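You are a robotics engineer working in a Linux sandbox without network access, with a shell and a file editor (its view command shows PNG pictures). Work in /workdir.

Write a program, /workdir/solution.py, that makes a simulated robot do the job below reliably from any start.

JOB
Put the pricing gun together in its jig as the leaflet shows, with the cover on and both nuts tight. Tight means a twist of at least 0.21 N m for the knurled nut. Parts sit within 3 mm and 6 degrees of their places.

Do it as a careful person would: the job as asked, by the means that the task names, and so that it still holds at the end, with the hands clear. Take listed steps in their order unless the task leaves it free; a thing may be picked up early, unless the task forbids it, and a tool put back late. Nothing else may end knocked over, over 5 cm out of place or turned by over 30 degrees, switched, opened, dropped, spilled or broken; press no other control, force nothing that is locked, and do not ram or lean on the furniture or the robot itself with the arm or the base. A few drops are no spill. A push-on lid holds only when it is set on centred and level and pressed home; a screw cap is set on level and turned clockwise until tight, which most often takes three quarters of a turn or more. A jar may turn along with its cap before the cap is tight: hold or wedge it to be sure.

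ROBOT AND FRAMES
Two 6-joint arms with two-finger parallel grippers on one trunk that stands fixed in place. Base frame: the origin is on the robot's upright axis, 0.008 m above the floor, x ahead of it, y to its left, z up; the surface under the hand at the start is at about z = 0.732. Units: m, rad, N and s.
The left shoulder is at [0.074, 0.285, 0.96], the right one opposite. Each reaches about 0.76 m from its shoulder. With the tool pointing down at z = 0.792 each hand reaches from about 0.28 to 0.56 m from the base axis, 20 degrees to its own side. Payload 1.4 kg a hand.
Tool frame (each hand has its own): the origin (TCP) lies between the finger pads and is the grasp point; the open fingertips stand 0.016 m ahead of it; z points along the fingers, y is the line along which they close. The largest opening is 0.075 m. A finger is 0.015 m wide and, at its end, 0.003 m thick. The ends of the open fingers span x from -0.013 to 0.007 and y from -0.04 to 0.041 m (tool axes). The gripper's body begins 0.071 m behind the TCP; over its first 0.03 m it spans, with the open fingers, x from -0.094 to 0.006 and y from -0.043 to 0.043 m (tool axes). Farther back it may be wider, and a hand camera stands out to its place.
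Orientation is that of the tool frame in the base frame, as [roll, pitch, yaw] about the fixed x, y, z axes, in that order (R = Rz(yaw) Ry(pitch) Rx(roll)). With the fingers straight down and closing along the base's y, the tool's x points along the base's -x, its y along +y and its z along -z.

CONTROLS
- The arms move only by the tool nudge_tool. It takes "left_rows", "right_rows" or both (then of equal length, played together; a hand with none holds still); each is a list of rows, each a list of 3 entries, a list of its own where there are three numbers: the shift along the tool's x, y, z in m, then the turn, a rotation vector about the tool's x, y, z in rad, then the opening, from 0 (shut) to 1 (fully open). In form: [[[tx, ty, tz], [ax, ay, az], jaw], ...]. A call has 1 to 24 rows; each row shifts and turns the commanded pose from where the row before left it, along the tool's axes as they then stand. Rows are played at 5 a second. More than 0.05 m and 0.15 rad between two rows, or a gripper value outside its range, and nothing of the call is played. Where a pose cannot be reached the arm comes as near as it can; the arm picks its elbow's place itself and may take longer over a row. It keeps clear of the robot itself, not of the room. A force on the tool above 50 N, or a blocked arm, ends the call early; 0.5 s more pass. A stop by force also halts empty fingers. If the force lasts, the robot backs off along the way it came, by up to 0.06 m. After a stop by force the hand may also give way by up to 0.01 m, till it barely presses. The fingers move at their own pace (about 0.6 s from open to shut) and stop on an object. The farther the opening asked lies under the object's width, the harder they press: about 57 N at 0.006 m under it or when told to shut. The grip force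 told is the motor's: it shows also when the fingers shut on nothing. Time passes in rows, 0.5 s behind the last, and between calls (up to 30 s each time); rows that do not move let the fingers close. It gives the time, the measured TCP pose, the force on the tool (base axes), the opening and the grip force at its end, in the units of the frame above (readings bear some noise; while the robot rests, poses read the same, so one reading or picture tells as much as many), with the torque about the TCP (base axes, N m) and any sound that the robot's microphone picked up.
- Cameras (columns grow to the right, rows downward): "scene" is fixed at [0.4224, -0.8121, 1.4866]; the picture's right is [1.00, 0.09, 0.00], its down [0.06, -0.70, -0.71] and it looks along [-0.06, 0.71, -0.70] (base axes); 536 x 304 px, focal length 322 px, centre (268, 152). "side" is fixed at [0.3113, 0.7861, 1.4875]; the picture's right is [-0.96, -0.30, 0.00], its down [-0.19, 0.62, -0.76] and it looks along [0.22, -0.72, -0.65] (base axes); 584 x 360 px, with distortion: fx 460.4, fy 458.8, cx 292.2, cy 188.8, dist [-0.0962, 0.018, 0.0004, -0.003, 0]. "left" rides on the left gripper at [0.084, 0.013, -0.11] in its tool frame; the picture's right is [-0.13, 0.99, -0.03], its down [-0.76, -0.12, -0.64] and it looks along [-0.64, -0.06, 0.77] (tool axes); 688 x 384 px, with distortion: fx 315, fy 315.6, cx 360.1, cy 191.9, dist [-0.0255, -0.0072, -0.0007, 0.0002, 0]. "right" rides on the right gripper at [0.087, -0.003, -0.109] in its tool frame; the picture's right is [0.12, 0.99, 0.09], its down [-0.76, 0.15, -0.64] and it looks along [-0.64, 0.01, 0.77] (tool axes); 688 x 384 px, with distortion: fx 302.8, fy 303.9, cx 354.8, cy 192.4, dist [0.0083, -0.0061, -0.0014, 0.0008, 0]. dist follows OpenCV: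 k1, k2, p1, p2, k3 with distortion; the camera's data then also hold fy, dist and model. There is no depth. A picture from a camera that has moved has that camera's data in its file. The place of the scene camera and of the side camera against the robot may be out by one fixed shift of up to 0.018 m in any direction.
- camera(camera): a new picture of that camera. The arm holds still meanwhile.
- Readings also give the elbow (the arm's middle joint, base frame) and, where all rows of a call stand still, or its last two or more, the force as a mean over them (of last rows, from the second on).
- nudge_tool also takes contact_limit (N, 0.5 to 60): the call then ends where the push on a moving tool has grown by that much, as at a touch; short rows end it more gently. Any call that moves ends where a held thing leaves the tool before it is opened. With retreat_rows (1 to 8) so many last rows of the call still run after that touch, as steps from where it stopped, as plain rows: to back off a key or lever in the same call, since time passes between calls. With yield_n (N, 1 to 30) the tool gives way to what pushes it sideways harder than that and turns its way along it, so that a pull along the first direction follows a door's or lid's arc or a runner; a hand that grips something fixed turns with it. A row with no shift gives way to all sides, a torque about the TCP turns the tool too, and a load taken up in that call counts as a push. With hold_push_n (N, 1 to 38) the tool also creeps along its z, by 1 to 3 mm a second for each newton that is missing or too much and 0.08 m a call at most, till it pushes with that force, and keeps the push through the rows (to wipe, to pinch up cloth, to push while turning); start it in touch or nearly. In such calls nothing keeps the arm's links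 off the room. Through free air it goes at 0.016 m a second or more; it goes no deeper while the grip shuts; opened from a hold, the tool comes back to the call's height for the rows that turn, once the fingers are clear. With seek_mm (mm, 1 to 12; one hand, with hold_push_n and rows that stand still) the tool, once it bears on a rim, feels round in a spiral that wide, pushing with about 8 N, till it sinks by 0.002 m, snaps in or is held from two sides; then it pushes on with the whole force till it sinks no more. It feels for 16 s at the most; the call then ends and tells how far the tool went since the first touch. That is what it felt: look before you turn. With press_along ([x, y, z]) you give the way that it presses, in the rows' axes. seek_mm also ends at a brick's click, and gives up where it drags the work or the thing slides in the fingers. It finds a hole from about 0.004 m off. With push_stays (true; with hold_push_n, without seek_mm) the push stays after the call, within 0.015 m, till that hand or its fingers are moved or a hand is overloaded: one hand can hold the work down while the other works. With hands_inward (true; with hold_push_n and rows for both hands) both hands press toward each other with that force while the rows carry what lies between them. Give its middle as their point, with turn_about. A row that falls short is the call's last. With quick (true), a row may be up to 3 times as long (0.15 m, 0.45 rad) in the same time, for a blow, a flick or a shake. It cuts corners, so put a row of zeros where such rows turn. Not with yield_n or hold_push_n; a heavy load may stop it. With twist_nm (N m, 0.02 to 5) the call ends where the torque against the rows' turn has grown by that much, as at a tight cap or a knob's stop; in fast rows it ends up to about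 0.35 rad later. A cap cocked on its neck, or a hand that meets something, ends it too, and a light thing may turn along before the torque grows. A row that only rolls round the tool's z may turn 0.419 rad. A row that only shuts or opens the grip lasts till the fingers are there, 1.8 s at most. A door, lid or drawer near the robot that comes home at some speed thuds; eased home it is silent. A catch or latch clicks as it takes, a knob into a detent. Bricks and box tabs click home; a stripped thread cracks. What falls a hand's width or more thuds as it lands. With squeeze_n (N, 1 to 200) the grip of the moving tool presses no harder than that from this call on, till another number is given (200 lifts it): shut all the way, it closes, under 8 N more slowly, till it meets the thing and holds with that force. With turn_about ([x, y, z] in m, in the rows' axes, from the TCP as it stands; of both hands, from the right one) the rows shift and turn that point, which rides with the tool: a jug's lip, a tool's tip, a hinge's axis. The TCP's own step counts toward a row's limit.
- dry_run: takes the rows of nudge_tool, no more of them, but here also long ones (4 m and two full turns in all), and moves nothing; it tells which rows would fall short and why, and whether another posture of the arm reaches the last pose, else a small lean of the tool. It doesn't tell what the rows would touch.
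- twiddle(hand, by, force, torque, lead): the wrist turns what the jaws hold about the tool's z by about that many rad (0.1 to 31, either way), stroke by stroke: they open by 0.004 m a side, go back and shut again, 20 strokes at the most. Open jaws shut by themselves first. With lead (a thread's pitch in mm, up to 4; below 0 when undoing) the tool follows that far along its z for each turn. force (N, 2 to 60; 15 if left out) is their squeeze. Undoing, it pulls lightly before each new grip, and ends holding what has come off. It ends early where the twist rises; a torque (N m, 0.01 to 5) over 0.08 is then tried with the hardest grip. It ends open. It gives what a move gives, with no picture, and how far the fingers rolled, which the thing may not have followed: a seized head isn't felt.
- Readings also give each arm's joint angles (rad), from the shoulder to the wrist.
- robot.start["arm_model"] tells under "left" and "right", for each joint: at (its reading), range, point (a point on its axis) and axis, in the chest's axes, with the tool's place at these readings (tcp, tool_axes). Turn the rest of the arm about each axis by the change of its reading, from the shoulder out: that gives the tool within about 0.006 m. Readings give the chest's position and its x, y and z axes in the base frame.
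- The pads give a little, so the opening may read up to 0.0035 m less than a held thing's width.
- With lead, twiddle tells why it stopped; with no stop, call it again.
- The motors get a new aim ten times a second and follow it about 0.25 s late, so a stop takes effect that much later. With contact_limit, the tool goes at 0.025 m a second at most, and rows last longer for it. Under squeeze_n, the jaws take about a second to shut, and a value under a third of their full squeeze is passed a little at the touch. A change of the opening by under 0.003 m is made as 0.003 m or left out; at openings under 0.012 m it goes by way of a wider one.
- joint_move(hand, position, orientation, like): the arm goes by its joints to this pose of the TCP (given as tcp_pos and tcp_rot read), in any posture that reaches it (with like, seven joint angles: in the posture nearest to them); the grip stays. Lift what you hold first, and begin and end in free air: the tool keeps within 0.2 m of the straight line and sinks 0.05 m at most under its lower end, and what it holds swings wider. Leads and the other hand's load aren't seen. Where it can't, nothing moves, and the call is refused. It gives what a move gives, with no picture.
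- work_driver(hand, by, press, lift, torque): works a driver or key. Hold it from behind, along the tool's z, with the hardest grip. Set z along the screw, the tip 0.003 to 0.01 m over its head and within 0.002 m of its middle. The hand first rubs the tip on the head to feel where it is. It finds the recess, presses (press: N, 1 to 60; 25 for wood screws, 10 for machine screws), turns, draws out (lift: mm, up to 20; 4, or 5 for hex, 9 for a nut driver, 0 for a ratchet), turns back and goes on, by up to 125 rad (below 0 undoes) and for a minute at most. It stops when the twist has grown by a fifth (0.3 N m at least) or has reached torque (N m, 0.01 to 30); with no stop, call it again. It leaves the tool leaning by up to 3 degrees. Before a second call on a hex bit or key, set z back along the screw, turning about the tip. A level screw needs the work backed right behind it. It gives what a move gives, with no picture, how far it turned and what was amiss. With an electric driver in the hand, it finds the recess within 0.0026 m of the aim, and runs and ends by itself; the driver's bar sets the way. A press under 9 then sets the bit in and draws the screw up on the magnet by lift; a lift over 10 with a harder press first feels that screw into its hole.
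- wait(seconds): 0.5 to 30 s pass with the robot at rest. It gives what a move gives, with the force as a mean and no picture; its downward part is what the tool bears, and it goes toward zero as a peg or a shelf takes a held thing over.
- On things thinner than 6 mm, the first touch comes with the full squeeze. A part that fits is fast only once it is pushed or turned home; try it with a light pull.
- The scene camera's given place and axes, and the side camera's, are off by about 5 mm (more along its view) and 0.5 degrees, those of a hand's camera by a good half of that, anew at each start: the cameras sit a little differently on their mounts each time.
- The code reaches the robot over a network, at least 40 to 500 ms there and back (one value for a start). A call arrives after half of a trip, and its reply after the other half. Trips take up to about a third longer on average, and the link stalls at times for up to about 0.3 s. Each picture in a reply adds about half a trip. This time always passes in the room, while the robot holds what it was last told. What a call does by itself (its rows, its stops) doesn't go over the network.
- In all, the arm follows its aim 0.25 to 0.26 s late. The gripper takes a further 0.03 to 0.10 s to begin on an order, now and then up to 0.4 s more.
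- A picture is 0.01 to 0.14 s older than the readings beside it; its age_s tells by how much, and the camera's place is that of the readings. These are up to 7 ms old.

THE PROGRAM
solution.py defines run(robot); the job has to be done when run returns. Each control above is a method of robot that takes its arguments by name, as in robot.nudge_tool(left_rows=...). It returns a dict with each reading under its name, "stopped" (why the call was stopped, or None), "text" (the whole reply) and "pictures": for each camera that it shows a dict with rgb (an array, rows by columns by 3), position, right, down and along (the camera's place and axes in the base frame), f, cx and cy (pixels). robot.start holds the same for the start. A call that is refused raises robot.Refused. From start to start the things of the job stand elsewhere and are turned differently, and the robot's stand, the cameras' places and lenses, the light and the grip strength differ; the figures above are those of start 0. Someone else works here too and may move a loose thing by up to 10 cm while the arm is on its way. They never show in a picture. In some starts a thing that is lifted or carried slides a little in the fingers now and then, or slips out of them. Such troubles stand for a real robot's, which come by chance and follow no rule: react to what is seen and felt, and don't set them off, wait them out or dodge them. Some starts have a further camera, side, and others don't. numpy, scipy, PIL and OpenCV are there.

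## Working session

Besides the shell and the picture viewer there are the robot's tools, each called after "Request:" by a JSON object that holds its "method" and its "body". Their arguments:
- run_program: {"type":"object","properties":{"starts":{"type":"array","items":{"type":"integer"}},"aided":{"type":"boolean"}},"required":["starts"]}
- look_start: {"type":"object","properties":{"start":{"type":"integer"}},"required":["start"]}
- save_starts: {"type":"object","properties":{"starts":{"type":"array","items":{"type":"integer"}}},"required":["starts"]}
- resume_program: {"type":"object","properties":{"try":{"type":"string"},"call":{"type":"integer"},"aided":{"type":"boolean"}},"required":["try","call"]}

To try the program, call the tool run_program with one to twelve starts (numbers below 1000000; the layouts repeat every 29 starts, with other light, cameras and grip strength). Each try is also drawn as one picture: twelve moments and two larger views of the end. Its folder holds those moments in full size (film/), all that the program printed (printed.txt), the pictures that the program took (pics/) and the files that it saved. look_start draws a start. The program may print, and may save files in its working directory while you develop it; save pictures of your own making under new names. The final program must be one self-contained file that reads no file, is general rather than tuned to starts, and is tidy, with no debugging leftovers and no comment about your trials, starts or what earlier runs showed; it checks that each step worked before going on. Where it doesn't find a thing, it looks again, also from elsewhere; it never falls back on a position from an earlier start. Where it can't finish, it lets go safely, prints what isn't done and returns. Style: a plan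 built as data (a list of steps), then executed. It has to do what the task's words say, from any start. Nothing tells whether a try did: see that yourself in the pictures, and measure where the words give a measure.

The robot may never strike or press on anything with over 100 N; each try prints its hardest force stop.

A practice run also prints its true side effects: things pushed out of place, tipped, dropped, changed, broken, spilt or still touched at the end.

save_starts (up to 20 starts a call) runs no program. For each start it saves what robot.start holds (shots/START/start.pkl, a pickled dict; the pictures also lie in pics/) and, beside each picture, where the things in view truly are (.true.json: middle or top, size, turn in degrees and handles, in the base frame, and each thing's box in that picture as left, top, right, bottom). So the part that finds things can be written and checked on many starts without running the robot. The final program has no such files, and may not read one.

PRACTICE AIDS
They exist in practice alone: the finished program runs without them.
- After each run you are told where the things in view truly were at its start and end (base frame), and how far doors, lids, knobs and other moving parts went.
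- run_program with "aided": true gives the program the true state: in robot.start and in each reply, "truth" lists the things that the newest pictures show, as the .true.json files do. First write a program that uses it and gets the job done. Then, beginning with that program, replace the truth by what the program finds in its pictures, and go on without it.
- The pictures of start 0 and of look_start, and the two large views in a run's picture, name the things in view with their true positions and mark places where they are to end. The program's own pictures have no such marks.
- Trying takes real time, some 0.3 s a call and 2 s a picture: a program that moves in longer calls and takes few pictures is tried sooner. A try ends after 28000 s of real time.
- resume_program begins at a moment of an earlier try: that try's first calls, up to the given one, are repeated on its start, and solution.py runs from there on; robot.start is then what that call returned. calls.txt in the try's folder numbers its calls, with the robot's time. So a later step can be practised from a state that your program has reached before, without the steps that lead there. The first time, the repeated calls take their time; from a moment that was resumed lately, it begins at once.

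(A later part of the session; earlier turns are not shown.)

Request:
{"method": "run_program", "body": {"starts": [1051,1052,1053,1054,1055,1056,1057,1058,1059,1060,1061,1062], "aided": false}}

```text
start 1051: the program ran to its end; ended at 573 s after 350 calls; force stops 0; side effects: none; picture: runs/029_start1051/film.png
truly, at the start (base frame, m): price label roll middle [0.494, -0.202, 0.754], turned -154.0 degrees; guide roller middle [0.625, -0.296, 0.754], turned 52.0 degrees; feed wheel middle [0.62, -0.24, 0.754], turned 43.0 degrees; ink roller middle [0.529, -0.275, 0.754], turned 18.0 degrees; print head middle [0.533, 0.309, 0.754], turned -95.0 degrees; trigger lever middle [0.441, 0.222, 0.754], turned -56.0 degrees; pricing gun cover middle [0.346, 0.145, 0.753], turned -98.0 degrees; knurled nut middle [0.414, -0.172, 0.75], turned -93.0 degrees; knurled nut middle [0.362, -0.286, 0.75], turned 87.0 degrees; pricing gun parts board middle [0.443, -0.006, 0.743], turned -85.0 degrees; pricing gun shell middle [0.504, -0.002, 0.763], turned -85.0 degrees; spray bottle middle [0.522, -0.5, 0.87], turned -139.0 degrees
truly, at the end (base frame, m): price label roll middle [0.537, 0.019, 0.758], turned -141.0 degrees; guide roller middle [0.534, 0.067, 0.758], turned 136.0 degrees; feed wheel middle [0.463, 0.06, 0.758], turned 66.0 degrees; ink roller middle [0.456, 0.1, 0.758], turned 57.0 degrees; print head middle [0.499, 0.089, 0.758], turned -86.0 degrees; trigger lever middle [0.484, -0.035, 0.758], turned -86.0 degrees; pricing gun cover middle [0.506, -0.002, 0.764], turned -86.0 degrees; knurled nut middle [0.538, -0.097, 0.78], turned 1.0 degrees; knurled nut middle [0.504, 0.051, 0.78], turned -105.0 degrees; spray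 bottle middle [0.522, -0.5, 0.87], turned -139.0 degrees; pricing gun parts board middle [0.443, -0.006, 0.743], turned -85.0 degrees; pricing gun shell middle [0.505, -0.002, 0.763], turned -86.0 degrees
find the jig and the parts
lay the nuts ready
fit the print head
fit the ink roller
  the ink roller is not where it was
fit the feed wheel
fit the label roll
fit the guide roller
fit the trigger
put the cover on
screw on the nut at the head
  the nut takes a twist of 0.42 N m
check the trigger
screw on the nut at the handle
  the nut takes a twist of 0.43 N m
check the trigger again
take the hands clear
The pricing gun is together, with both nuts tight.

start 1052: the program ran to its end; ended at 752 s after 534 calls; force stops 0; side effects: none; picture: runs/029_start1052/film.png
truly, at the start (base frame, m): price label roll middle [0.428, -0.183, 0.769], turned -11.0 degrees; guide roller middle [0.463, -0.279, 0.769], turned 106.0 degrees; feed wheel middle [0.526, -0.312, 0.769], turned -15.0 degrees; ink roller middle [0.616, -0.26, 0.76], turned 106.0 degrees; print head middle [0.607, 0.185, 0.769], turned 168.0 degrees; trigger lever middle [0.506, 0.27, 0.769], turned 57.0 degrees; pricing gun cover middle [0.356, 0.175, 0.768], turned -100.0 degrees; knurled nut middle [0.589, -0.168, 0.765], turned 63.0 degrees; knurled nut middle [0.589, -0.3, 0.765], turned 56.0 degrees; pricing gun parts board middle [0.443, 0.017, 0.758], turned -92.0 degrees; pricing gun shell middle [0.507, 0.013, 0.778], turned -92.0 degrees
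truly, at the end (base frame, m): price label roll middle [0.543, 0.031, 0.773], turned 9.0 degrees; guide roller middle [0.545, 0.081, 0.773], turned 156.0 degrees; feed wheel middle [0.471, 0.082, 0.773], turned 24.0 degrees; print head middle [0.512, 0.108, 0.773], turned -91.0 degrees; trigger lever middle [0.486, -0.02, 0.773], turned -88.0 degrees; pricing gun cover middle [0.508, 0.013, 0.78], turned -93.0 degrees; knurled nut middle [0.512, 0.068, 0.796], turned -43.0 degrees; knurled nut middle [0.589, -0.3, 0.765], turned 56.0 degrees; pricing gun parts board middle [0.443, 0.017, 0.758], turned -92.0 degrees; pricing gun shell middle [0.507, 0.013, 0.778], turned -92.0 degrees
find the jig and the parts
lay the nuts ready
fit the print head
fit the ink roller
fit the feed wheel
fit the label roll
fit the guide roller
fit the trigger
put the cover on
screw on the nut at the head
  the nut takes a twist of 0.57 N m
check the trigger
  the trigger does not lie straight
  the trigger does not lie straight
  the trigger does not lie straight
  the trigger does not lie straight
  the trigger does not lie straight
  the trigger does not lie straight
  the trigger does not lie straight
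  the trigger does not lie straight
  the trigger does not lie straight
  the trigger does not lie straight
Not done: check the trigger; screw on the nut at the handle; check the trigger again

start 1053: the program ran to its end; ended at 520 s after 309 calls; force stops 0; side effects: none; picture: runs/029_start1053/film.png
truly, at the start (base frame, m): price label roll middle [0.52, -0.197, 0.759], turned -31.0 degrees; guide roller middle [0.334, -0.225, 0.759], turned 1.0 degrees; feed wheel middle [0.44, -0.215, 0.759], turned 50.0 degrees; ink roller middle [0.522, -0.112, 0.759], turned 27.0 degrees; print head middle [0.473, 0.368, 0.759], turned 166.0 degrees; trigger lever middle [0.394, 0.311, 0.759], turned -44.0 degrees; pricing gun cover middle [0.298, 0.189, 0.757], turned -93.0 degrees; knurled nut middle [0.28, -0.224, 0.755], turned 142.0 degrees; knurled nut middle [0.414, -0.149, 0.755], turned 97.0 degrees; pricing gun shell middle [0.44, 0.066, 0.767], turned -89.0 degrees; pricing gun parts board middle [0.381, 0.066, 0.748], turned -89.0 degrees; spray bottle middle [0.366, 0.565, 0.875], turned 58.0 degrees; pen pot middle [0.692, 0.077, 0.789], turned 64.0 degrees
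truly, at the end (base frame, m): price label roll middle [0.473, 0.084, 0.762], turned -51.0 degrees; guide roller middle [0.472, 0.13, 0.762], turned 69.0 degrees; print head middle [0.441, 0.154, 0.762], turned -90.0 degrees; trigger lever middle [0.419, 0.035, 0.762], turned -89.0 degrees; pricing gun cover middle [0.441, 0.065, 0.768], turned -90.0 degrees; knurled nut middle [0.443, 0.117, 0.783], turned 117.0 degrees; knurled nut middle [0.466, -0.027, 0.783], turned 68.0 degrees; spray bottle middle [0.366, 0.565, 0.875], turned 58.0 degrees; pricing gun parts board middle [0.381, 0.066, 0.748], turned -89.0 degrees; pricing gun shell middle [0.44, 0.065, 0.767], turned -89.0 degrees
find the jig and the parts
lay the nuts ready
fit the print head
fit the ink roller
fit the feed wheel
fit the label roll
fit the guide roller
fit the trigger
put the cover on
screw on the nut at the head
  the nut takes a twist of 0.45 N m
check the trigger
screw on the nut at the handle
  the nut takes a twist of 0.54 N m
check the trigger again
take the hands clear
The pricing gun is together, with both nuts tight.

start 1054: the program ran to its end; ended at 571 s after 310 calls; force stops 0; side effects: none; picture: runs/029_start1054/film.png
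truly, at the start (base frame, m): price label roll middle [0.535, -0.299, 0.76], turned -60.0 degrees; guide roller middle [0.457, -0.241, 0.76], turned -95.0 degrees; feed wheel middle [0.323, -0.236, 0.76], turned -62.0 degrees; ink roller middle [0.47, -0.352, 0.76], turned -128.0 degrees; print head middle [0.428, 0.175, 0.76], turned 15.0 degrees; trigger lever middle [0.524, 0.225, 0.76], turned 170.0 degrees; pricing gun cover middle [0.321, 0.1, 0.758], turned -104.0 degrees; knurled nut middle [0.334, -0.403, 0.748], turned 171.0 degrees; knurled nut middle [0.554, -0.209, 0.756], turned -59.0 degrees; pricing gun parts board middle [0.405, -0.047, 0.75], turned -88.0 degrees; pricing gun shell middle [0.465, -0.046, 0.768], turned -88.0 degrees; pen pot middle [0.392, 0.403, 0.79], turned 179.0 degrees
truly, at the end (base frame, m): price label roll middle [0.498, -0.027, 0.764], turned -111.0 degrees; guide roller middle [0.496, 0.02, 0.764], turned -54.0 degrees; feed wheel middle [0.427, 0.016, 0.764], turned -40.0 degrees; print head middle [0.464, 0.043, 0.764], turned -88.0 degrees; trigger lever middle [0.443, -0.077, 0.764], turned -88.0 degrees; pricing gun cover middle [0.466, -0.045, 0.77], turned -88.0 degrees; knurled nut middle [0.494, -0.14, 0.785], turned 179.0 degrees; knurled nut middle [0.467, 0.006, 0.785], turned -121.0 degrees; pen pot middle [0.392, 0.403, 0.79], turned 179.0 degrees; pricing gun parts board middle [0.405, -0.047, 0.75], turned -88.0 degrees; pricing gun shell middle [0.465, -0.046, 0.768], turned -88.0 degrees
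find the jig and the parts
lay the nuts ready
fit the print head
fit the ink roller
fit the feed wheel
fit the label roll
fit the guide roller
fit the trigger
put the cover on
screw on the nut at the head
  the nut takes a twist of 0.49 N m
check the trigger
screw on the nut at the handle
  the nut takes a twist of 0.47 N m
check the trigger again
take the hands clear
The pricing gun is together, with both nuts tight.

start 1055: the program ran to its end; ended at 956 s after 623 calls; force stops 0; side effects: none; picture: runs/029_start1055/film.png
truly, at the start (base frame, m): price label roll middle [0.452, -0.133, 0.763], turned 28.0 degrees; guide roller middle [0.421, -0.167, 0.763], turned 133.0 degrees; feed wheel middle [0.383, -0.234, 0.763], turned -104.0 degrees; ink roller middle [0.573, -0.261, 0.754], turned 170.0 degrees; print head middle [0.609, 0.175, 0.763], turned -76.0 degrees; trigger lever middle [0.481, 0.351, 0.763], turned -55.0 degrees; pricing gun cover middle [0.382, 0.244, 0.761], turned -99.0 degrees; knurled nut middle [0.649, -0.114, 0.75], turned 134.0 degrees; knurled nut middle [0.525, -0.072, 0.759], turned 18.0 degrees; pricing gun parts board middle [0.455, 0.097, 0.752], turned -91.0 degrees; pricing gun shell middle [0.519, 0.095, 0.772], turned -91.0 degrees
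truly, at the end (base frame, m): price label roll middle [0.555, 0.114, 0.767], turned 90.0 degrees; print head middle [0.522, 0.19, 0.767], turned -91.0 degrees; trigger lever middle [0.494, 0.063, 0.767], turned -92.0 degrees; pricing gun cover middle [0.52, 0.096, 0.773], turned -91.0 degrees; knurled nut middle [0.534, -0.01, 0.791], turned 135.0 degrees; knurled nut middle [0.523, 0.15, 0.79], turned -71.0 degrees; pricing gun parts board middle [0.455, 0.098, 0.752], turned -91.0 degrees; pricing gun shell middle [0.519, 0.095, 0.772], turned -91.0 degrees; pen pot middle [0.552, 0.645, 0.792], turned -112.0 degrees
find the jig and the parts
lay the nuts ready
fit the print head
fit the ink roller
fit the feed wheel
  the feed wheel is not where it was
fit the label roll
fit the guide roller
fit the trigger
put the cover on
screw on the nut at the head
  the nut takes a twist of 0.47 N m
check the trigger
screw on the nut at the handle
  the nut is not on its seat
  the nut is not where it was
  the nut is nowhere to be seen
  the nut is nowhere to be seen
  the nut is nowhere to be seen
  the nut is nowhere to be seen
  the nut is not where it was
  the nut is nowhere to be seen
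  the nut is nowhere to be seen
  the nut is nowhere to be seen
Not done: screw on the nut at the handle; check the trigger again

start 1056: the program ran to its end; ended at 506 s after 330 calls; force stops 0; side effects: none; picture: runs/029_start1056/film.png
truly, at the start (base frame, m): price label roll middle [0.418, -0.372, 0.758], turned -86.0 degrees; guide roller middle [0.609, -0.13, 0.758], turned -175.0 degrees; feed wheel middle [0.392, -0.122, 0.766], turned -175.0 degrees; ink roller middle [0.631, -0.196, 0.758], turned 53.0 degrees; print head middle [0.588, 0.234, 0.766], turned -17.0 degrees; trigger lever middle [0.502, 0.248, 0.766], turned 138.0 degrees; pricing gun cover middle [0.372, 0.173, 0.765], turned -100.0 degrees; knurled nut middle [0.603, -0.322, 0.754], turned 111.0 degrees; knurled nut middle [0.525, -0.185, 0.763], turned -29.0 degrees; spray bottle middle [0.398, 0.556, 0.882], turned 144.0 degrees; pricing gun parts board middle [0.449, 0.033, 0.756], turned -94.0 degrees; pricing gun shell middle [0.51, 0.026, 0.775], turned -94.0 degrees
truly, at the end (base frame, m): price label roll middle [0.546, 0.043, 0.77], turned -38.0 degrees; guide roller middle [0.55, 0.091, 0.77], turned -100.0 degrees; feed wheel middle [0.478, 0.095, 0.77], turned -123.0 degrees; ink roller middle [0.478, 0.136, 0.77], turned 48.0 degrees; print head middle [0.519, 0.119, 0.77], turned -96.0 degrees; trigger lever middle [0.484, -0.002, 0.77], turned -96.0 degrees; pricing gun cover middle [0.51, 0.028, 0.776], turned -95.0 degrees; knurled nut middle [0.518, 0.08, 0.792], turned -168.0 degrees; knurled nut middle [0.528, -0.072, 0.792], turned 6.0 degrees; spray bottle middle [0.398, 0.556, 0.882], turned 144.0 degrees; pricing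 gun parts board middle [0.449, 0.033, 0.756], turned -94.0 degrees; pricing gun shell middle [0.51, 0.027, 0.775], turned -95.0 degrees
find the jig and the parts
lay the nuts ready
fit the print head
fit the ink roller
fit the feed wheel
fit the label roll
fit the guide roller
fit the trigger
put the cover on
screw on the nut at the head
  the nut takes a twist of 0.51 N m
check the trigger
screw on the nut at the handle
  the nut takes a twist of 0.41 N m
check the trigger again
take the hands clear
The pricing gun is together, with both nuts tight.

start 1057: the program ran to its end; ended at 510 s after 336 calls; force stops 0; side effects: none; picture: runs/029_start1057/film.png
truly, at the start (base frame, m): price label roll middle [0.405, -0.156, 0.761], turned -59.0 degrees; guide roller middle [0.523, -0.195, 0.761], turned -8.0 degrees; feed wheel middle [0.602, -0.119, 0.753], turned -71.0 degrees; ink roller middle [0.385, -0.241, 0.761], turned 68.0 degrees; print head middle [0.474, 0.2, 0.761], turned -1.0 degrees; trigger lever middle [0.474, 0.301, 0.761], turned -8.0 degrees; pricing gun cover middle [0.279, 0.084, 0.76], turned -82.0 degrees; knurled nut middle [0.592, -0.293, 0.749], turned -20.0 degrees; knurled nut middle [0.592, -0.179, 0.749], turned -58.0 degrees; pricing gun parts board middle [0.405, -0.003, 0.751], turned -87.0 degrees; pricing gun shell middle [0.466, -0.001, 0.77], turned -87.0 degrees
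truly, at the end (base frame, m): price label roll middle [0.498, 0.019, 0.765], turned -46.0 degrees; guide roller middle [0.497, 0.067, 0.765], turned 35.0 degrees; feed wheel middle [0.426, 0.062, 0.765], turned -76.0 degrees; print head middle [0.463, 0.091, 0.765], turned -88.0 degrees; trigger lever middle [0.444, -0.033, 0.765], turned -87.0 degrees; pricing gun cover middle [0.465, 0.0, 0.771], turned -88.0 degrees; knurled nut middle [0.495, -0.096, 0.787], turned -33.0 degrees; knurled nut middle [0.466, 0.053, 0.787], turned -82.0 degrees; pricing gun shell middle [0.466, -0.001, 0.77], turned -88.0 degrees; pricing gun parts board middle [0.404, -0.003, 0.751], turned -87.0 degrees; pricing gun leaflet middle [0.724, 0.329, 0.874], turned -92.0 degrees
find the jig and the parts
lay the nuts ready
fit the print head
fit the ink roller
fit the feed wheel
fit the label roll
fit the guide roller
fit the trigger
put the cover on
screw on the nut at the head
  the nut takes a twist of 0.44 N m
check the trigger
screw on the nut at the handle
  the nut takes a twist of 0.42 N m
check the trigger again
take the hands clear
The pricing gun is together, with both nuts tight.

start 1058: the program ran to its end; ended at 621 s after 380 calls; force stops 0; side effects: none; picture: runs/029_start1058/film.png
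truly, at the start (base frame, m): price label roll middle [0.53, -0.396, 0.76], turned 23.0 degrees; guide roller middle [0.351, -0.308, 0.769], turned -176.0 degrees; feed wheel middle [0.571, -0.215, 0.765], turned -54.0 degrees; ink roller middle [0.347, -0.166, 0.769], turned 170.0 degrees; print head middle [0.572, 0.178, 0.769], turned -165.0 degrees; trigger lever middle [0.459, 0.217, 0.769], turned -82.0 degrees; pricing gun cover middle [0.358, 0.226, 0.768], turned 91.0 degrees; knurled nut middle [0.465, -0.336, 0.765], turned 142.0 degrees; knurled nut middle [0.398, -0.411, 0.757], turned 111.0 degrees; pricing gun parts board middle [0.423, -0.015, 0.758], turned -97.0 degrees; pricing gun shell middle [0.484, -0.024, 0.778], turned -97.0 degrees; pen pot middle [0.615, -0.595, 0.799], turned 42.0 degrees
truly, at the end (base frame, m): price label roll middle [0.52, -0.01, 0.773], turned 78.0 degrees; guide roller middle [0.526, 0.039, 0.773], turned -111.0 degrees; print head middle [0.497, 0.067, 0.773], turned -97.0 degrees; trigger lever middle [0.458, -0.052, 0.773], turned -97.0 degrees; pricing gun cover middle [0.484, -0.023, 0.779], turned -97.0 degrees; knurled nut middle [0.498, -0.123, 0.795], turned 11.0 degrees; knurled nut middle [0.494, 0.029, 0.795], turned 3.0 degrees; spray bottle middle [0.421, 0.504, 0.885], turned 102.0 degrees; pricing gun parts board middle [0.423, -0.015, 0.758], turned -97.0 degrees; pricing gun shell middle [0.484, -0.023, 0.778], turned -97.0 degrees
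find the jig and the parts
lay the nuts ready
fit the print head
fit the ink roller
fit the feed wheel
fit the label roll
  the label roll is not where it was
fit the guide roller
fit the trigger
put the cover on
screw on the nut at the head
  the nut takes a twist of 0.44 N m
check the trigger
screw on the nut at the handle
  the nut takes a twist of 0.42 N m
check the trigger again
take the hands clear
The pricing gun is together, with both nuts tight.

start 1059: the program ran to its end; ended at 548 s after 356 calls; force stops 0; side effects: none; picture: runs/029_start1059/film.png
truly, at the start (base frame, m): price label roll middle [0.394, -0.254, 0.761], turned 146.0 degrees; guide roller middle [0.638, -0.294, 0.752], turned 152.0 degrees; feed wheel middle [0.602, -0.344, 0.752], turned -79.0 degrees; ink roller middle [0.555, -0.335, 0.752], turned -52.0 degrees; print head middle [0.569, 0.204, 0.761], turned 31.0 degrees; trigger lever middle [0.47, 0.265, 0.761], turned 120.0 degrees; pricing gun cover middle [0.339, 0.283, 0.759], turned -90.0 degrees; knurled nut middle [0.636, -0.219, 0.748], turned 67.0 degrees; knurled nut middle [0.437, -0.187, 0.757], turned -86.0 degrees; pricing gun parts board middle [0.455, 0.018, 0.75], turned -88.0 degrees; pricing gun shell middle [0.517, 0.019, 0.769], turned -88.0 degrees
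truly, at the end (base frame, m): price label roll middle [0.551, 0.038, 0.765], turned 127.0 degrees; guide roller middle [0.55, 0.086, 0.765], turned -165.0 degrees; feed wheel middle [0.479, 0.083, 0.765], turned -67.0 degrees; print head middle [0.517, 0.11, 0.765], turned -88.0 degrees; trigger lever middle [0.495, -0.014, 0.765], turned -88.0 degrees; pricing gun cover middle [0.517, 0.018, 0.771], turned -89.0 degrees; knurled nut middle [0.519, 0.072, 0.787], turned -23.0 degrees; knurled nut middle [0.545, -0.078, 0.787], turned 107.0 degrees; pen pot middle [0.516, 0.487, 0.79], turned 58.0 degrees; pricing gun parts board middle [0.455, 0.018, 0.75], turned -88.0 degrees; pricing gun shell middle [0.517, 0.018, 0.769], turned -89.0 degrees
find the jig and the parts
lay the nuts ready
fit the print head
fit the ink roller
fit the feed wheel
fit the label roll
fit the guide roller
fit the trigger
put the cover on
screw on the nut at the head
  the nut takes a twist of 0.42 N m
check the trigger
screw on the nut at the handle
  the nut takes a twist of 0.49 N m
check the trigger again
take the hands clear
The pricing gun is together, with both nuts tight.

start 1060: the program ran to its end; ended at 584 s after 394 calls; force stops 0; side effects: none; picture: runs/029_start1060/film.png
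truly, at the start (base frame, m): price label roll middle [0.456, -0.222, 0.752], turned -153.0 degrees; guide roller middle [0.351, -0.35, 0.743], turned 103.0 degrees; feed wheel middle [0.274, -0.263, 0.752], turned 165.0 degrees; ink roller middle [0.292, -0.197, 0.752], turned -167.0 degrees; print head middle [0.543, 0.18, 0.748], turned -155.0 degrees; trigger lever middle [0.391, 0.298, 0.752], turned 98.0 degrees; pricing gun cover middle [0.293, 0.192, 0.75], turned -96.0 degrees; knurled nut middle [0.526, -0.126, 0.74], turned 170.0 degrees; knurled nut middle [0.407, -0.304, 0.741], turned -28.0 degrees; pricing gun parts board middle [0.356, 0.044, 0.741], turned -96.0 degrees; pricing gun shell middle [0.416, 0.036, 0.76], turned -96.0 degrees; yellow t-shirt middle [0.629, -0.33, 0.77], its own corners (two of the hem, then the upper outer ends) [[0.547, -0.311, 0.735], [0.639, -0.303, 0.735], [0.635, -0.432, 0.734], [0.58, -0.25, 0.734]], the middle of its top edge [0.709, -0.408, 0.74], 17% lying open; spray bottle middle [0.71, -0.079, 0.868], turned 23.0 degrees
truly, at the end (base frame, m): price label roll middle [0.452, 0.049, 0.756], turned -146.0 degrees; guide roller middle [0.457, 0.097, 0.756], turned 155.0 degrees; feed wheel middle [0.387, 0.104, 0.756], turned -81.0 degrees; ink roller middle [0.388, 0.144, 0.756], turned -42.0 degrees; print head middle [0.428, 0.125, 0.756], turned -97.0 degrees; trigger lever middle [0.391, 0.007, 0.756], turned -96.0 degrees; pricing gun cover middle [0.416, 0.035, 0.762], turned -97.0 degrees; knurled nut middle [0.425, 0.087, 0.777], turned -89.0 degrees; knurled nut middle [0.431, -0.062, 0.777], turned 86.0 degrees; pen pot middle [0.312, 0.585, 0.782], turned -74.0 degrees; pricing gun parts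 board middle [0.356, 0.044, 0.741], turned -96.0 degrees; pricing gun shell middle [0.416, 0.035, 0.76], turned -97.0 degrees; yellow t-shirt middle [0.629, -0.33, 0.77], its own corners (two of the hem, then the upper outer ends) [[0.547, -0.311, 0.735], [0.639, -0.303, 0.735], [0.635, -0.432, 0.734], [0.58, -0.25, 0.734]], the middle of its top edge [0.709, -0.408, 0.74], 17% lying open
find the jig and the parts
lay the nuts ready
fit the print head
fit the ink roller
  the ink roller is not where it was
fit the feed wheel
fit the label roll
fit the guide roller
fit the trigger
put the cover on
  the cover does not go on
screw on the nut at the head
  the nut takes a twist of 0.45 N m
check the trigger
screw on the nut at the handle
  the nut takes a twist of 0.43 N m
check the trigger again
take the hands clear
The pricing gun is together, with both nuts tight.

start 1061: the program ran to its end; ended at 526 s after 362 calls; force stops 0; side effects: none; picture: runs/029_start1061/film.png
truly, at the start (base frame, m): price label roll middle [0.432, -0.17, 0.755], turned -68.0 degrees; guide roller middle [0.506, -0.154, 0.755], turned 43.0 degrees; feed wheel middle [0.39, -0.265, 0.755], turned 26.0 degrees; ink roller middle [0.368, -0.319, 0.746], turned -97.0 degrees; print head middle [0.53, 0.365, 0.755], turned 140.0 degrees; trigger lever middle [0.503, 0.231, 0.755], turned 124.0 degrees; pricing gun cover middle [0.322, 0.223, 0.753], turned -136.0 degrees; knurled nut middle [0.285, -0.294, 0.742], turned 60.0 degrees; knurled nut middle [0.289, -0.013, 0.751], turned -22.0 degrees; pricing gun parts board middle [0.386, 0.066, 0.744], turned -97.0 degrees; pricing gun shell middle [0.449, 0.057, 0.764], turned -97.0 degrees; pen pot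 middle [0.277, -0.467, 0.784], turned 163.0 degrees; yellow t-shirt middle [0.656, -0.311, 0.772], its own corners (two of the hem, then the upper outer ends) [[0.574, -0.291, 0.737], [0.666, -0.284, 0.737], [0.66, -0.413, 0.736], [0.607, -0.23, 0.736]], the middle of its top edge [0.735, -0.39, 0.742], 17% lying open; pricing gun leaflet middle [0.739, 0.379, 0.876], turned -97.0 degrees
truly, at the end (base frame, m): price label roll middle [0.488, 0.073, 0.759], turned -24.0 degrees; guide roller middle [0.494, 0.122, 0.759], turned 95.0 degrees; feed wheel middle [0.421, 0.129, 0.759], turned 49.0 degrees; ink roller middle [0.422, 0.171, 0.759], turned -16.0 degrees; print head middle [0.464, 0.151, 0.759], turned -97.0 degrees; trigger lever middle [0.422, 0.029, 0.759], turned -98.0 degrees; pricing gun cover middle [0.451, 0.058, 0.765], turned -98.0 degrees; knurled nut middle [0.46, 0.112, 0.782], turned 76.0 degrees; knurled nut middle [0.464, -0.045, 0.782], turned -7.0 degrees; pen pot middle [0.277, -0.467, 0.784], turned 163.0 degrees; pricing gun parts board middle [0.387, 0.066, 0.744], turned -97.0 degrees; pricing gun shell middle [0.45, 0.057, 0.764], turned -97.0 degrees; yellow t-shirt middle [0.656, -0.311, 0.772], its own corners (two of the hem, then the upper outer ends) [[0.574, -0.291, 0.737], [0.666, -0.284, 0.737], [0.66, -0.413, 0.736], [0.607, -0.23, 0.736]], the middle of its top edge [0.735, -0.39, 0.742], 17% lying open
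find the jig and the parts
lay the nuts ready
fit the print head
fit the ink roller
fit the feed wheel
fit the label roll
fit the guide roller
fit the trigger
put the cover on
screw on the nut at the head
  the nut takes a twist of 0.40 N m
check the trigger
screw on the nut at the handle
  the nut takes a twist of 0.46 N m
check the trigger again
take the hands clear
The pricing gun is together, with both nuts tight.

start 1062: the program ran to its end; ended at 512 s after 296 calls; force stops 0; side effects: none; picture: runs/029_start1062/film.png
truly, at the start (base frame, m): price label roll middle [0.553, -0.393, 0.754], turned -2.0 degrees; guide roller middle [0.644, -0.234, 0.754], turned -52.0 degrees; feed wheel middle [0.418, -0.385, 0.754], turned -107.0 degrees; ink roller middle [0.405, -0.124, 0.762], turned -80.0 degrees; print head middle [0.555, 0.243, 0.762], turned 97.0 degrees; trigger lever middle [0.503, 0.198, 0.762], turned 85.0 degrees; pricing gun cover middle [0.389, 0.088, 0.761], turned -104.0 degrees; knurled nut middle [0.404, -0.324, 0.759], turned -116.0 degrees; knurled nut middle [0.487, -0.433, 0.75], turned -154.0 degrees; pen pot middle [0.459, -0.578, 0.793], turned -107.0 degrees; pricing gun parts board middle [0.463, -0.028, 0.752], turned -95.0 degrees; pricing gun shell middle [0.522, -0.035, 0.771], turned -95.0 degrees
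truly, at the end (base frame, m): price label roll middle [0.557, -0.021, 0.766], turned 33.0 degrees; feed wheel middle [0.494, 0.031, 0.766], turned -72.0 degrees; print head middle [0.533, 0.052, 0.766], turned -96.0 degrees; trigger lever middle [0.497, -0.062, 0.766], turned -96.0 degrees; pricing gun cover middle [0.524, -0.034, 0.772], turned -96.0 degrees; knurled nut middle [0.531, 0.016, 0.787], turned 19.0 degrees; knurled nut middle [0.538, -0.13, 0.787], turned -25.0 degrees; pen pot middle [0.459, -0.578, 0.793], turned -107.0 degrees; pricing gun parts board middle [0.464, -0.028, 0.752], turned -95.0 degrees
find the jig and the parts
lay the nuts ready
fit the print head
fit the ink roller
fit the feed wheel
fit the label roll
fit the guide roller
fit the trigger
put the cover on
screw on the nut at the head
  the nut takes a twist of 0.60 N m
check the trigger
screw on the nut at the handle
  the nut takes a twist of 0.55 N m
check the trigger again
take the hands clear
The pricing gun is together, with both nuts tight.
```

```bash
cd /workdir && ls && md5sum solution.py final_v1.py && wc -l src/*.py && ls runs | tail -15 && cat runs/029_start1052/printed.txt && echo ---- && cat runs/029_start1055/printed.txt
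```

```text
__pycache__
build.sh
ed.py
exp
final_v1.py
lib.py
pics
runs
shots
sm.sh
solution.py
src
src_v1
src_v2
src_v3
src_v4
src_v5
src_v6
start0
tl.py
v
6d8b739913e66c02e027bb478667e5f6  solution.py
6d8b739913e66c02e027bb478667e5f6  final_v1.py
    94 src/a_math.py
   246 src/b_arm.py
   353 src/c_vision.py
    88 src/d_parts.py
   248 src/e_world.py
   282 src/e_x_find.py
   128 src/f_plan.py
   499 src/g_skills.py
    51 src/h_main.py
  1989 total
028_start1048
028_start1049
028_start1050
029_start1051
029_start1052
029_start1053
029_start1054
029_start1055
029_start1056
029_start1057
029_start1058
029_start1059
029_start1060
029_start1061
029_start1062
find the jig and the parts
lay the nuts ready
fit the print head
fit the ink roller
fit the feed wheel
fit the label roll
fit the guide roller
fit the trigger
put the cover on
screw on the nut at the head
  the nut takes a twist of 0.57 N m
check the trigger
  the trigger does not lie straight
  the trigger does not lie straight
  the trigger does not lie straight
  the trigger does not lie straight
  the trigger does not lie straight
  the trigger does not lie straight
  the trigger does not lie straight
  the trigger does not lie straight
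  the trigger does not lie straight
  the trigger does not lie straight
Not done: check the trigger; screw on the nut at the handle; check the trigger again
----
find the jig and the parts
lay the nuts ready
fit the print head
fit the ink roller
fit the feed wheel
  the feed wheel is not where it was
fit the label roll
fit the guide roller
fit the trigger
put the cover on
screw on the nut at the head
  the nut takes a twist of 0.47 N m
check the trigger
screw on the nut at the handle
  the nut is not on its seat
  the nut is not where it was
  the nut is nowhere to be seen
  the nut is nowhere to be seen
  the nut is nowhere to be seen
  the nut is nowhere to be seen
  the nut is not where it was
  the nut is nowhere to be seen
  the nut is nowhere to be seen
  the nut is nowhere to be seen
Not done: screw on the nut at the handle; check the trigger again
```

```bash
cd /workdir && cat src/f_plan.py src/h_main.py
```

```text
# ---------------------------------------------------------------- choosing grasps

TILTS = np.arange(-10, 56, 5) * DEG
HEADINGS = np.arange(-180, 180, 10) * DEG
TRAVEL_HEIGHT = 0.085
PARKED = (0.27, 0.34, 0.1, 0.0)
PICK_GAP, RELEASE_GAP = 0.016, 0.008


def hand_points(width, gap):
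    """Points all over the gripper and its camera, with the fingers on a part and opened by the gap."""
    cube = np.array([(x, y, z) for x in (-13, 13) for y in (-23, 23) for z in (-20, 5)]) * MM
    camera = apply(pose([0.083, 0, -0.109], turn([0, -0.7, 0])), cube)
    shares = np.linspace(0, 1, 7)[:, None, None]
    points = gripper_pieces(width)[:4]
    for piece in gripper_pieces(width + gap) + [camera]:
        first, second = np.triu_indices(len(piece), 1)
        points.append((piece[first] + shares * (piece[second] - piece[first])).reshape(-1, 3))
    return np.unique(np.vstack(points).round(4), axis=0).astype(np.float32)


def grip_poses(kind, size):
    """The tool's poses in the part's frame, by grip, tilt and heading; a round part has every heading."""
    poses = []
    for x, y, heading, _ in kind.grips:
        axes = pointing(HEADINGS if kind.round else np.array([heading * DEG]), TILTS[:, None])
        tools = np.zeros(axes.shape[:2] + (4, 4)) + np.eye(4)
        tools[..., :3, :3] = axes
        tools[..., :2, 3] = np.array([x, y]) * size - (axes @ PAD)[..., :2]
        tools[..., 2, 3] = kind.spare * size - (axes[..., 2, :] @ gripper_pieces(0.0)[0].T).min(-1)
        poses.append(tools)
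    return np.array(poses)


def strain(arm, tools, top):
    """A cost for each pose of the tool, the higher the nearer a joint comes to its end there or above it."""
    raised = tools.copy()
    raised[..., 2, 3] = top
    roll = arm.joints_for(tools)[..., 5]
    room = np.minimum(arm.leeway(tools), arm.leeway(raised, stretched=-0.2))
    body = tools[..., :2, 3] - 0.04 * tools[..., :2, 0]
    apart = np.hypot((body[..., 0] - 0.35).clip(0), (body[..., 1] * SIDES[arm.hand] + PARKED[1]).clip(0))
    return np.where((room > 0) & (apart > 0.16), 8 * np.exp(-np.abs(room) / 0.07) + 0.3 * roll ** 2, np.inf)


class Access:
    """How well each arm can hold a part at one place, by grip and tilt, each at its best heading."""

    def __init__(self, world, relief, kind, frame, seating=False):
        self.frame, self.tools = frame, frame @ grip_poses(kind, world.size)
        costs = np.array([strain(arm, self.tools, world.shell[2, 3] + TRAVEL_HEIGHT) for arm in world.rig.arms])
        for index, (*_, width) in enumerate(kind.grips):
            reached = np.isfinite(costs[:, index]).any(0)
            tools = self.tools[index, reached].astype(np.float32)
            points = hand_points(width * world.size, RELEASE_GAP if seating else PICK_GAP)
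            placed = points @ tools[:, :3, :3].transpose(0, 2, 1) + tools[:, None, :3, 3]
            costs[:, index, reached] += relief.crowding(placed, aloof=points[:, 2] < -0.005)
        easy_tilt = 0.6 if not seating else 0.18 if kind is NUT else 0.24
        self.each = costs + ((TILTS[:, None] - 0.05) / easy_tilt) ** 2
        self.headings, self.costs = self.each.argmin(-1), self.each.min(-1)

    def tool(self, arm, grip, tilt):
        return self.tools[grip, tilt, self.headings[arm, grip, tilt]]


class Transfer:
    """The best way to take a part at one place and put it down at another; shunned adds to the costs."""

    def __init__(self, world, kind, source, target, shunned=()):
        costs = source.costs + target.costs
        for arm, grip, tilt in shunned:
            costs[arm, grip, max(tilt - 1, 0):tilt + 2] += 2.5
        self.choice = np.unravel_index(costs.argmin(), costs.shape)
        self.cost, self.arm = costs[self.choice], world.rig.arms[self.choice[0]]
        self.width = kind.grips[self.choice[1]][3] * world.size
        self.take, self.put = source.tool(*self.choice), target.tool(*self.choice)
        self.origin, self.stopover = source.frame, None


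def free_places(world, relief, kind):
    """Poses on the board at which the part would lie clear of everything, the handiest first."""
    around = np.vstack([at_height(inset(kind.outline, -10), 1), kind.hull + UP, UP]) * world.size
    yaws = np.arange(0, 360, 360 if kind.round else 45 if kind is HEAD else 30) * DEG
    frames = [world.in_shell(x, y, 0, yaw) for x in range(-225, 226, 25) for y in range(-195, -20, 25) for yaw in yaws]
    points = np.array([apply(frame, around) for frame in frames])
    clear = (relief.crowding(points) < 0.3) & (world.beyond_board(points).max(1) < 0.003)
    return sorted((frame for frame, ok in zip(frames, clear) if ok),
                  key=lambda frame: np.hypot(frame[0, 3] - 0.33, frame[1, 3]))[:16 if kind.round else 40]


def plan_transfer(world, thing, seat, detour=5.0):
    """Straight to the seat, or first to a free place if that is easier by more than the detour costs."""
    kind, relief = thing.kind, Relief(world, but=thing)
    source, target = Access(world, relief, kind, thing.frame), Access(world, relief, kind, seat, seating=True)
    best = Transfer(world, kind, source, target, thing.shunned)
    least = best.cost - detour + 30 * (lean_of(thing.frame) > 0.1)
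    for frame in free_places(world, relief, kind) if least > source.costs.min() + target.costs.min() else ():
        between = Access(world, relief, kind, frame)
        first = Transfer(world, kind, source, between, thing.shunned)
        total = first.cost + Transfer(world, kind, between, target).cost
        if total < least:
            best, least, first.stopover = first, total, frame
    return best


def spare_place(world, arm):
    """A tool pose and a place at which the arm can put down what it holds: a free one, or else where it lay."""
    kind, transfer, relief = arm.held.kind, arm.transfer, Relief(world, but=arm.held)
    places = (Access(world, relief, kind, frame) for frame in free_places(world, relief, kind))
    options = [(-place.costs[transfer.choice], place.tool(*transfer.choice), place.frame) for place in places]
    return best_of(options + [(-8, transfer.take, transfer.origin)])[1:]


def longest_stroke(world, nut, seat):
    """The arm, its first tool pose and the angle of the widest clockwise turn that the nut can be given in one go."""
    access, strokes = Access(world, Relief(world, but=nut), NUT, seat), []
    for index, tilt in np.ndindex(2, len(TILTS)):
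        costs = access.each[index, 0, tilt]
        labels, count = ndimage.label(costs < max(5, access.each.min() + 3))
        for label in range(1, count + 1):
            run = np.flatnonzero(labels == label)
            merit = min(len(run), 20) - 2 * costs[run].mean()
            strokes.append((merit, world.rig.arms[index], access.tools[0, tilt, run[-1]], np.ptp(HEADINGS[run])))
    if not strokes:
        raise Trouble("the nut is out of reach")
    return best_of(strokes)[1:]


# ---------------------------------------------------------------- the job

# The trigger has play on its pins and creeps one way while a nut is turned, so it is first set a little the other way.
TRIGGER_SEAT, TRIGGER_LEAD = (31.03, -23.5, FLOOR, -0.3 * DEG), (30.95, -24.15, FLOOR, -1.1 * DEG)

PLAN = [
    ("find the jig and the parts", Fitter.get_bearings, ()),
    ("lay the nuts ready", Fitter.lay_ready, (NUT, [(*stud, THREAD_START) for stud in STUDS])),
    ("fit the print head", Fitter.fit, (HEAD, (-91.93, 1.06, FLOOR, 0.0), PIN_TOP)),
    ("fit the ink roller", Fitter.fit, (INK, (*PINS["ink"], FLOOR), PIN_TOP)),
    ("fit the feed wheel", Fitter.fit, (FEED, (*PINS["feed"], FLOOR), PIN_TOP)),
    ("fit the label roll", Fitter.fit, (ROLL, (*HUB, FLOOR), PIN_TOP)),
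    ("fit the guide roller", Fitter.fit, (GUIDE, (*PINS["guide"], FLOOR), PIN_TOP)),
    ("fit the trigger", Fitter.fit, (TRIGGER, TRIGGER_LEAD, PIN_TOP)),
    ("put the cover on", Fitter.fit, (COVER, (0.0, 0.0, WALL, 0.0), 24.0)),
    ("screw on the nut at the head", Fitter.screw_on, (STUDS[0],)),
    ("check the trigger", Fitter.straighten, (TRIGGER_LEAD,)),
    ("screw on the nut at the handle", Fitter.screw_on, (STUDS[1],)),
    ("check the trigger again", Fitter.straighten, (TRIGGER_SEAT,)),
    ("take the hands clear", Fitter.stand_clear, ()),
]
ATTEMPTS = 10


def carry_out(fitter, skill, arguments):
    """Repeats a step till its own checks pass; the bearings are taken anew if the gun has moved or it keeps failing."""
    for attempt in range(ATTEMPTS):
        try:
            fitter.free_hands()
            if attempt == 5 or fitter.world.misses > 1:
                fitter.get_bearings()
            skill(fitter, *arguments)
            return True
        except (Trouble, fitter.rig.robot.Refused) as trouble:
            print(f"  {trouble}")
            note("TROUBLE", trouble)  # DEV
    return False


def run(robot):
    fitter = Fitter(robot)
    for index, (goal, skill, arguments) in enumerate(PLAN):
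        print(goal)
        note("STEP", goal, _spy.now()); checkpoint(fitter)  # DEV
        if not carry_out(fitter, skill, arguments):
            carry_out(fitter, Fitter.stand_clear, ())
            print("Not done:", "; ".join(step[0] for step in PLAN[index:-1]) or goal)
            return
    print("The pricing gun is together, with both nuts tight.")
```

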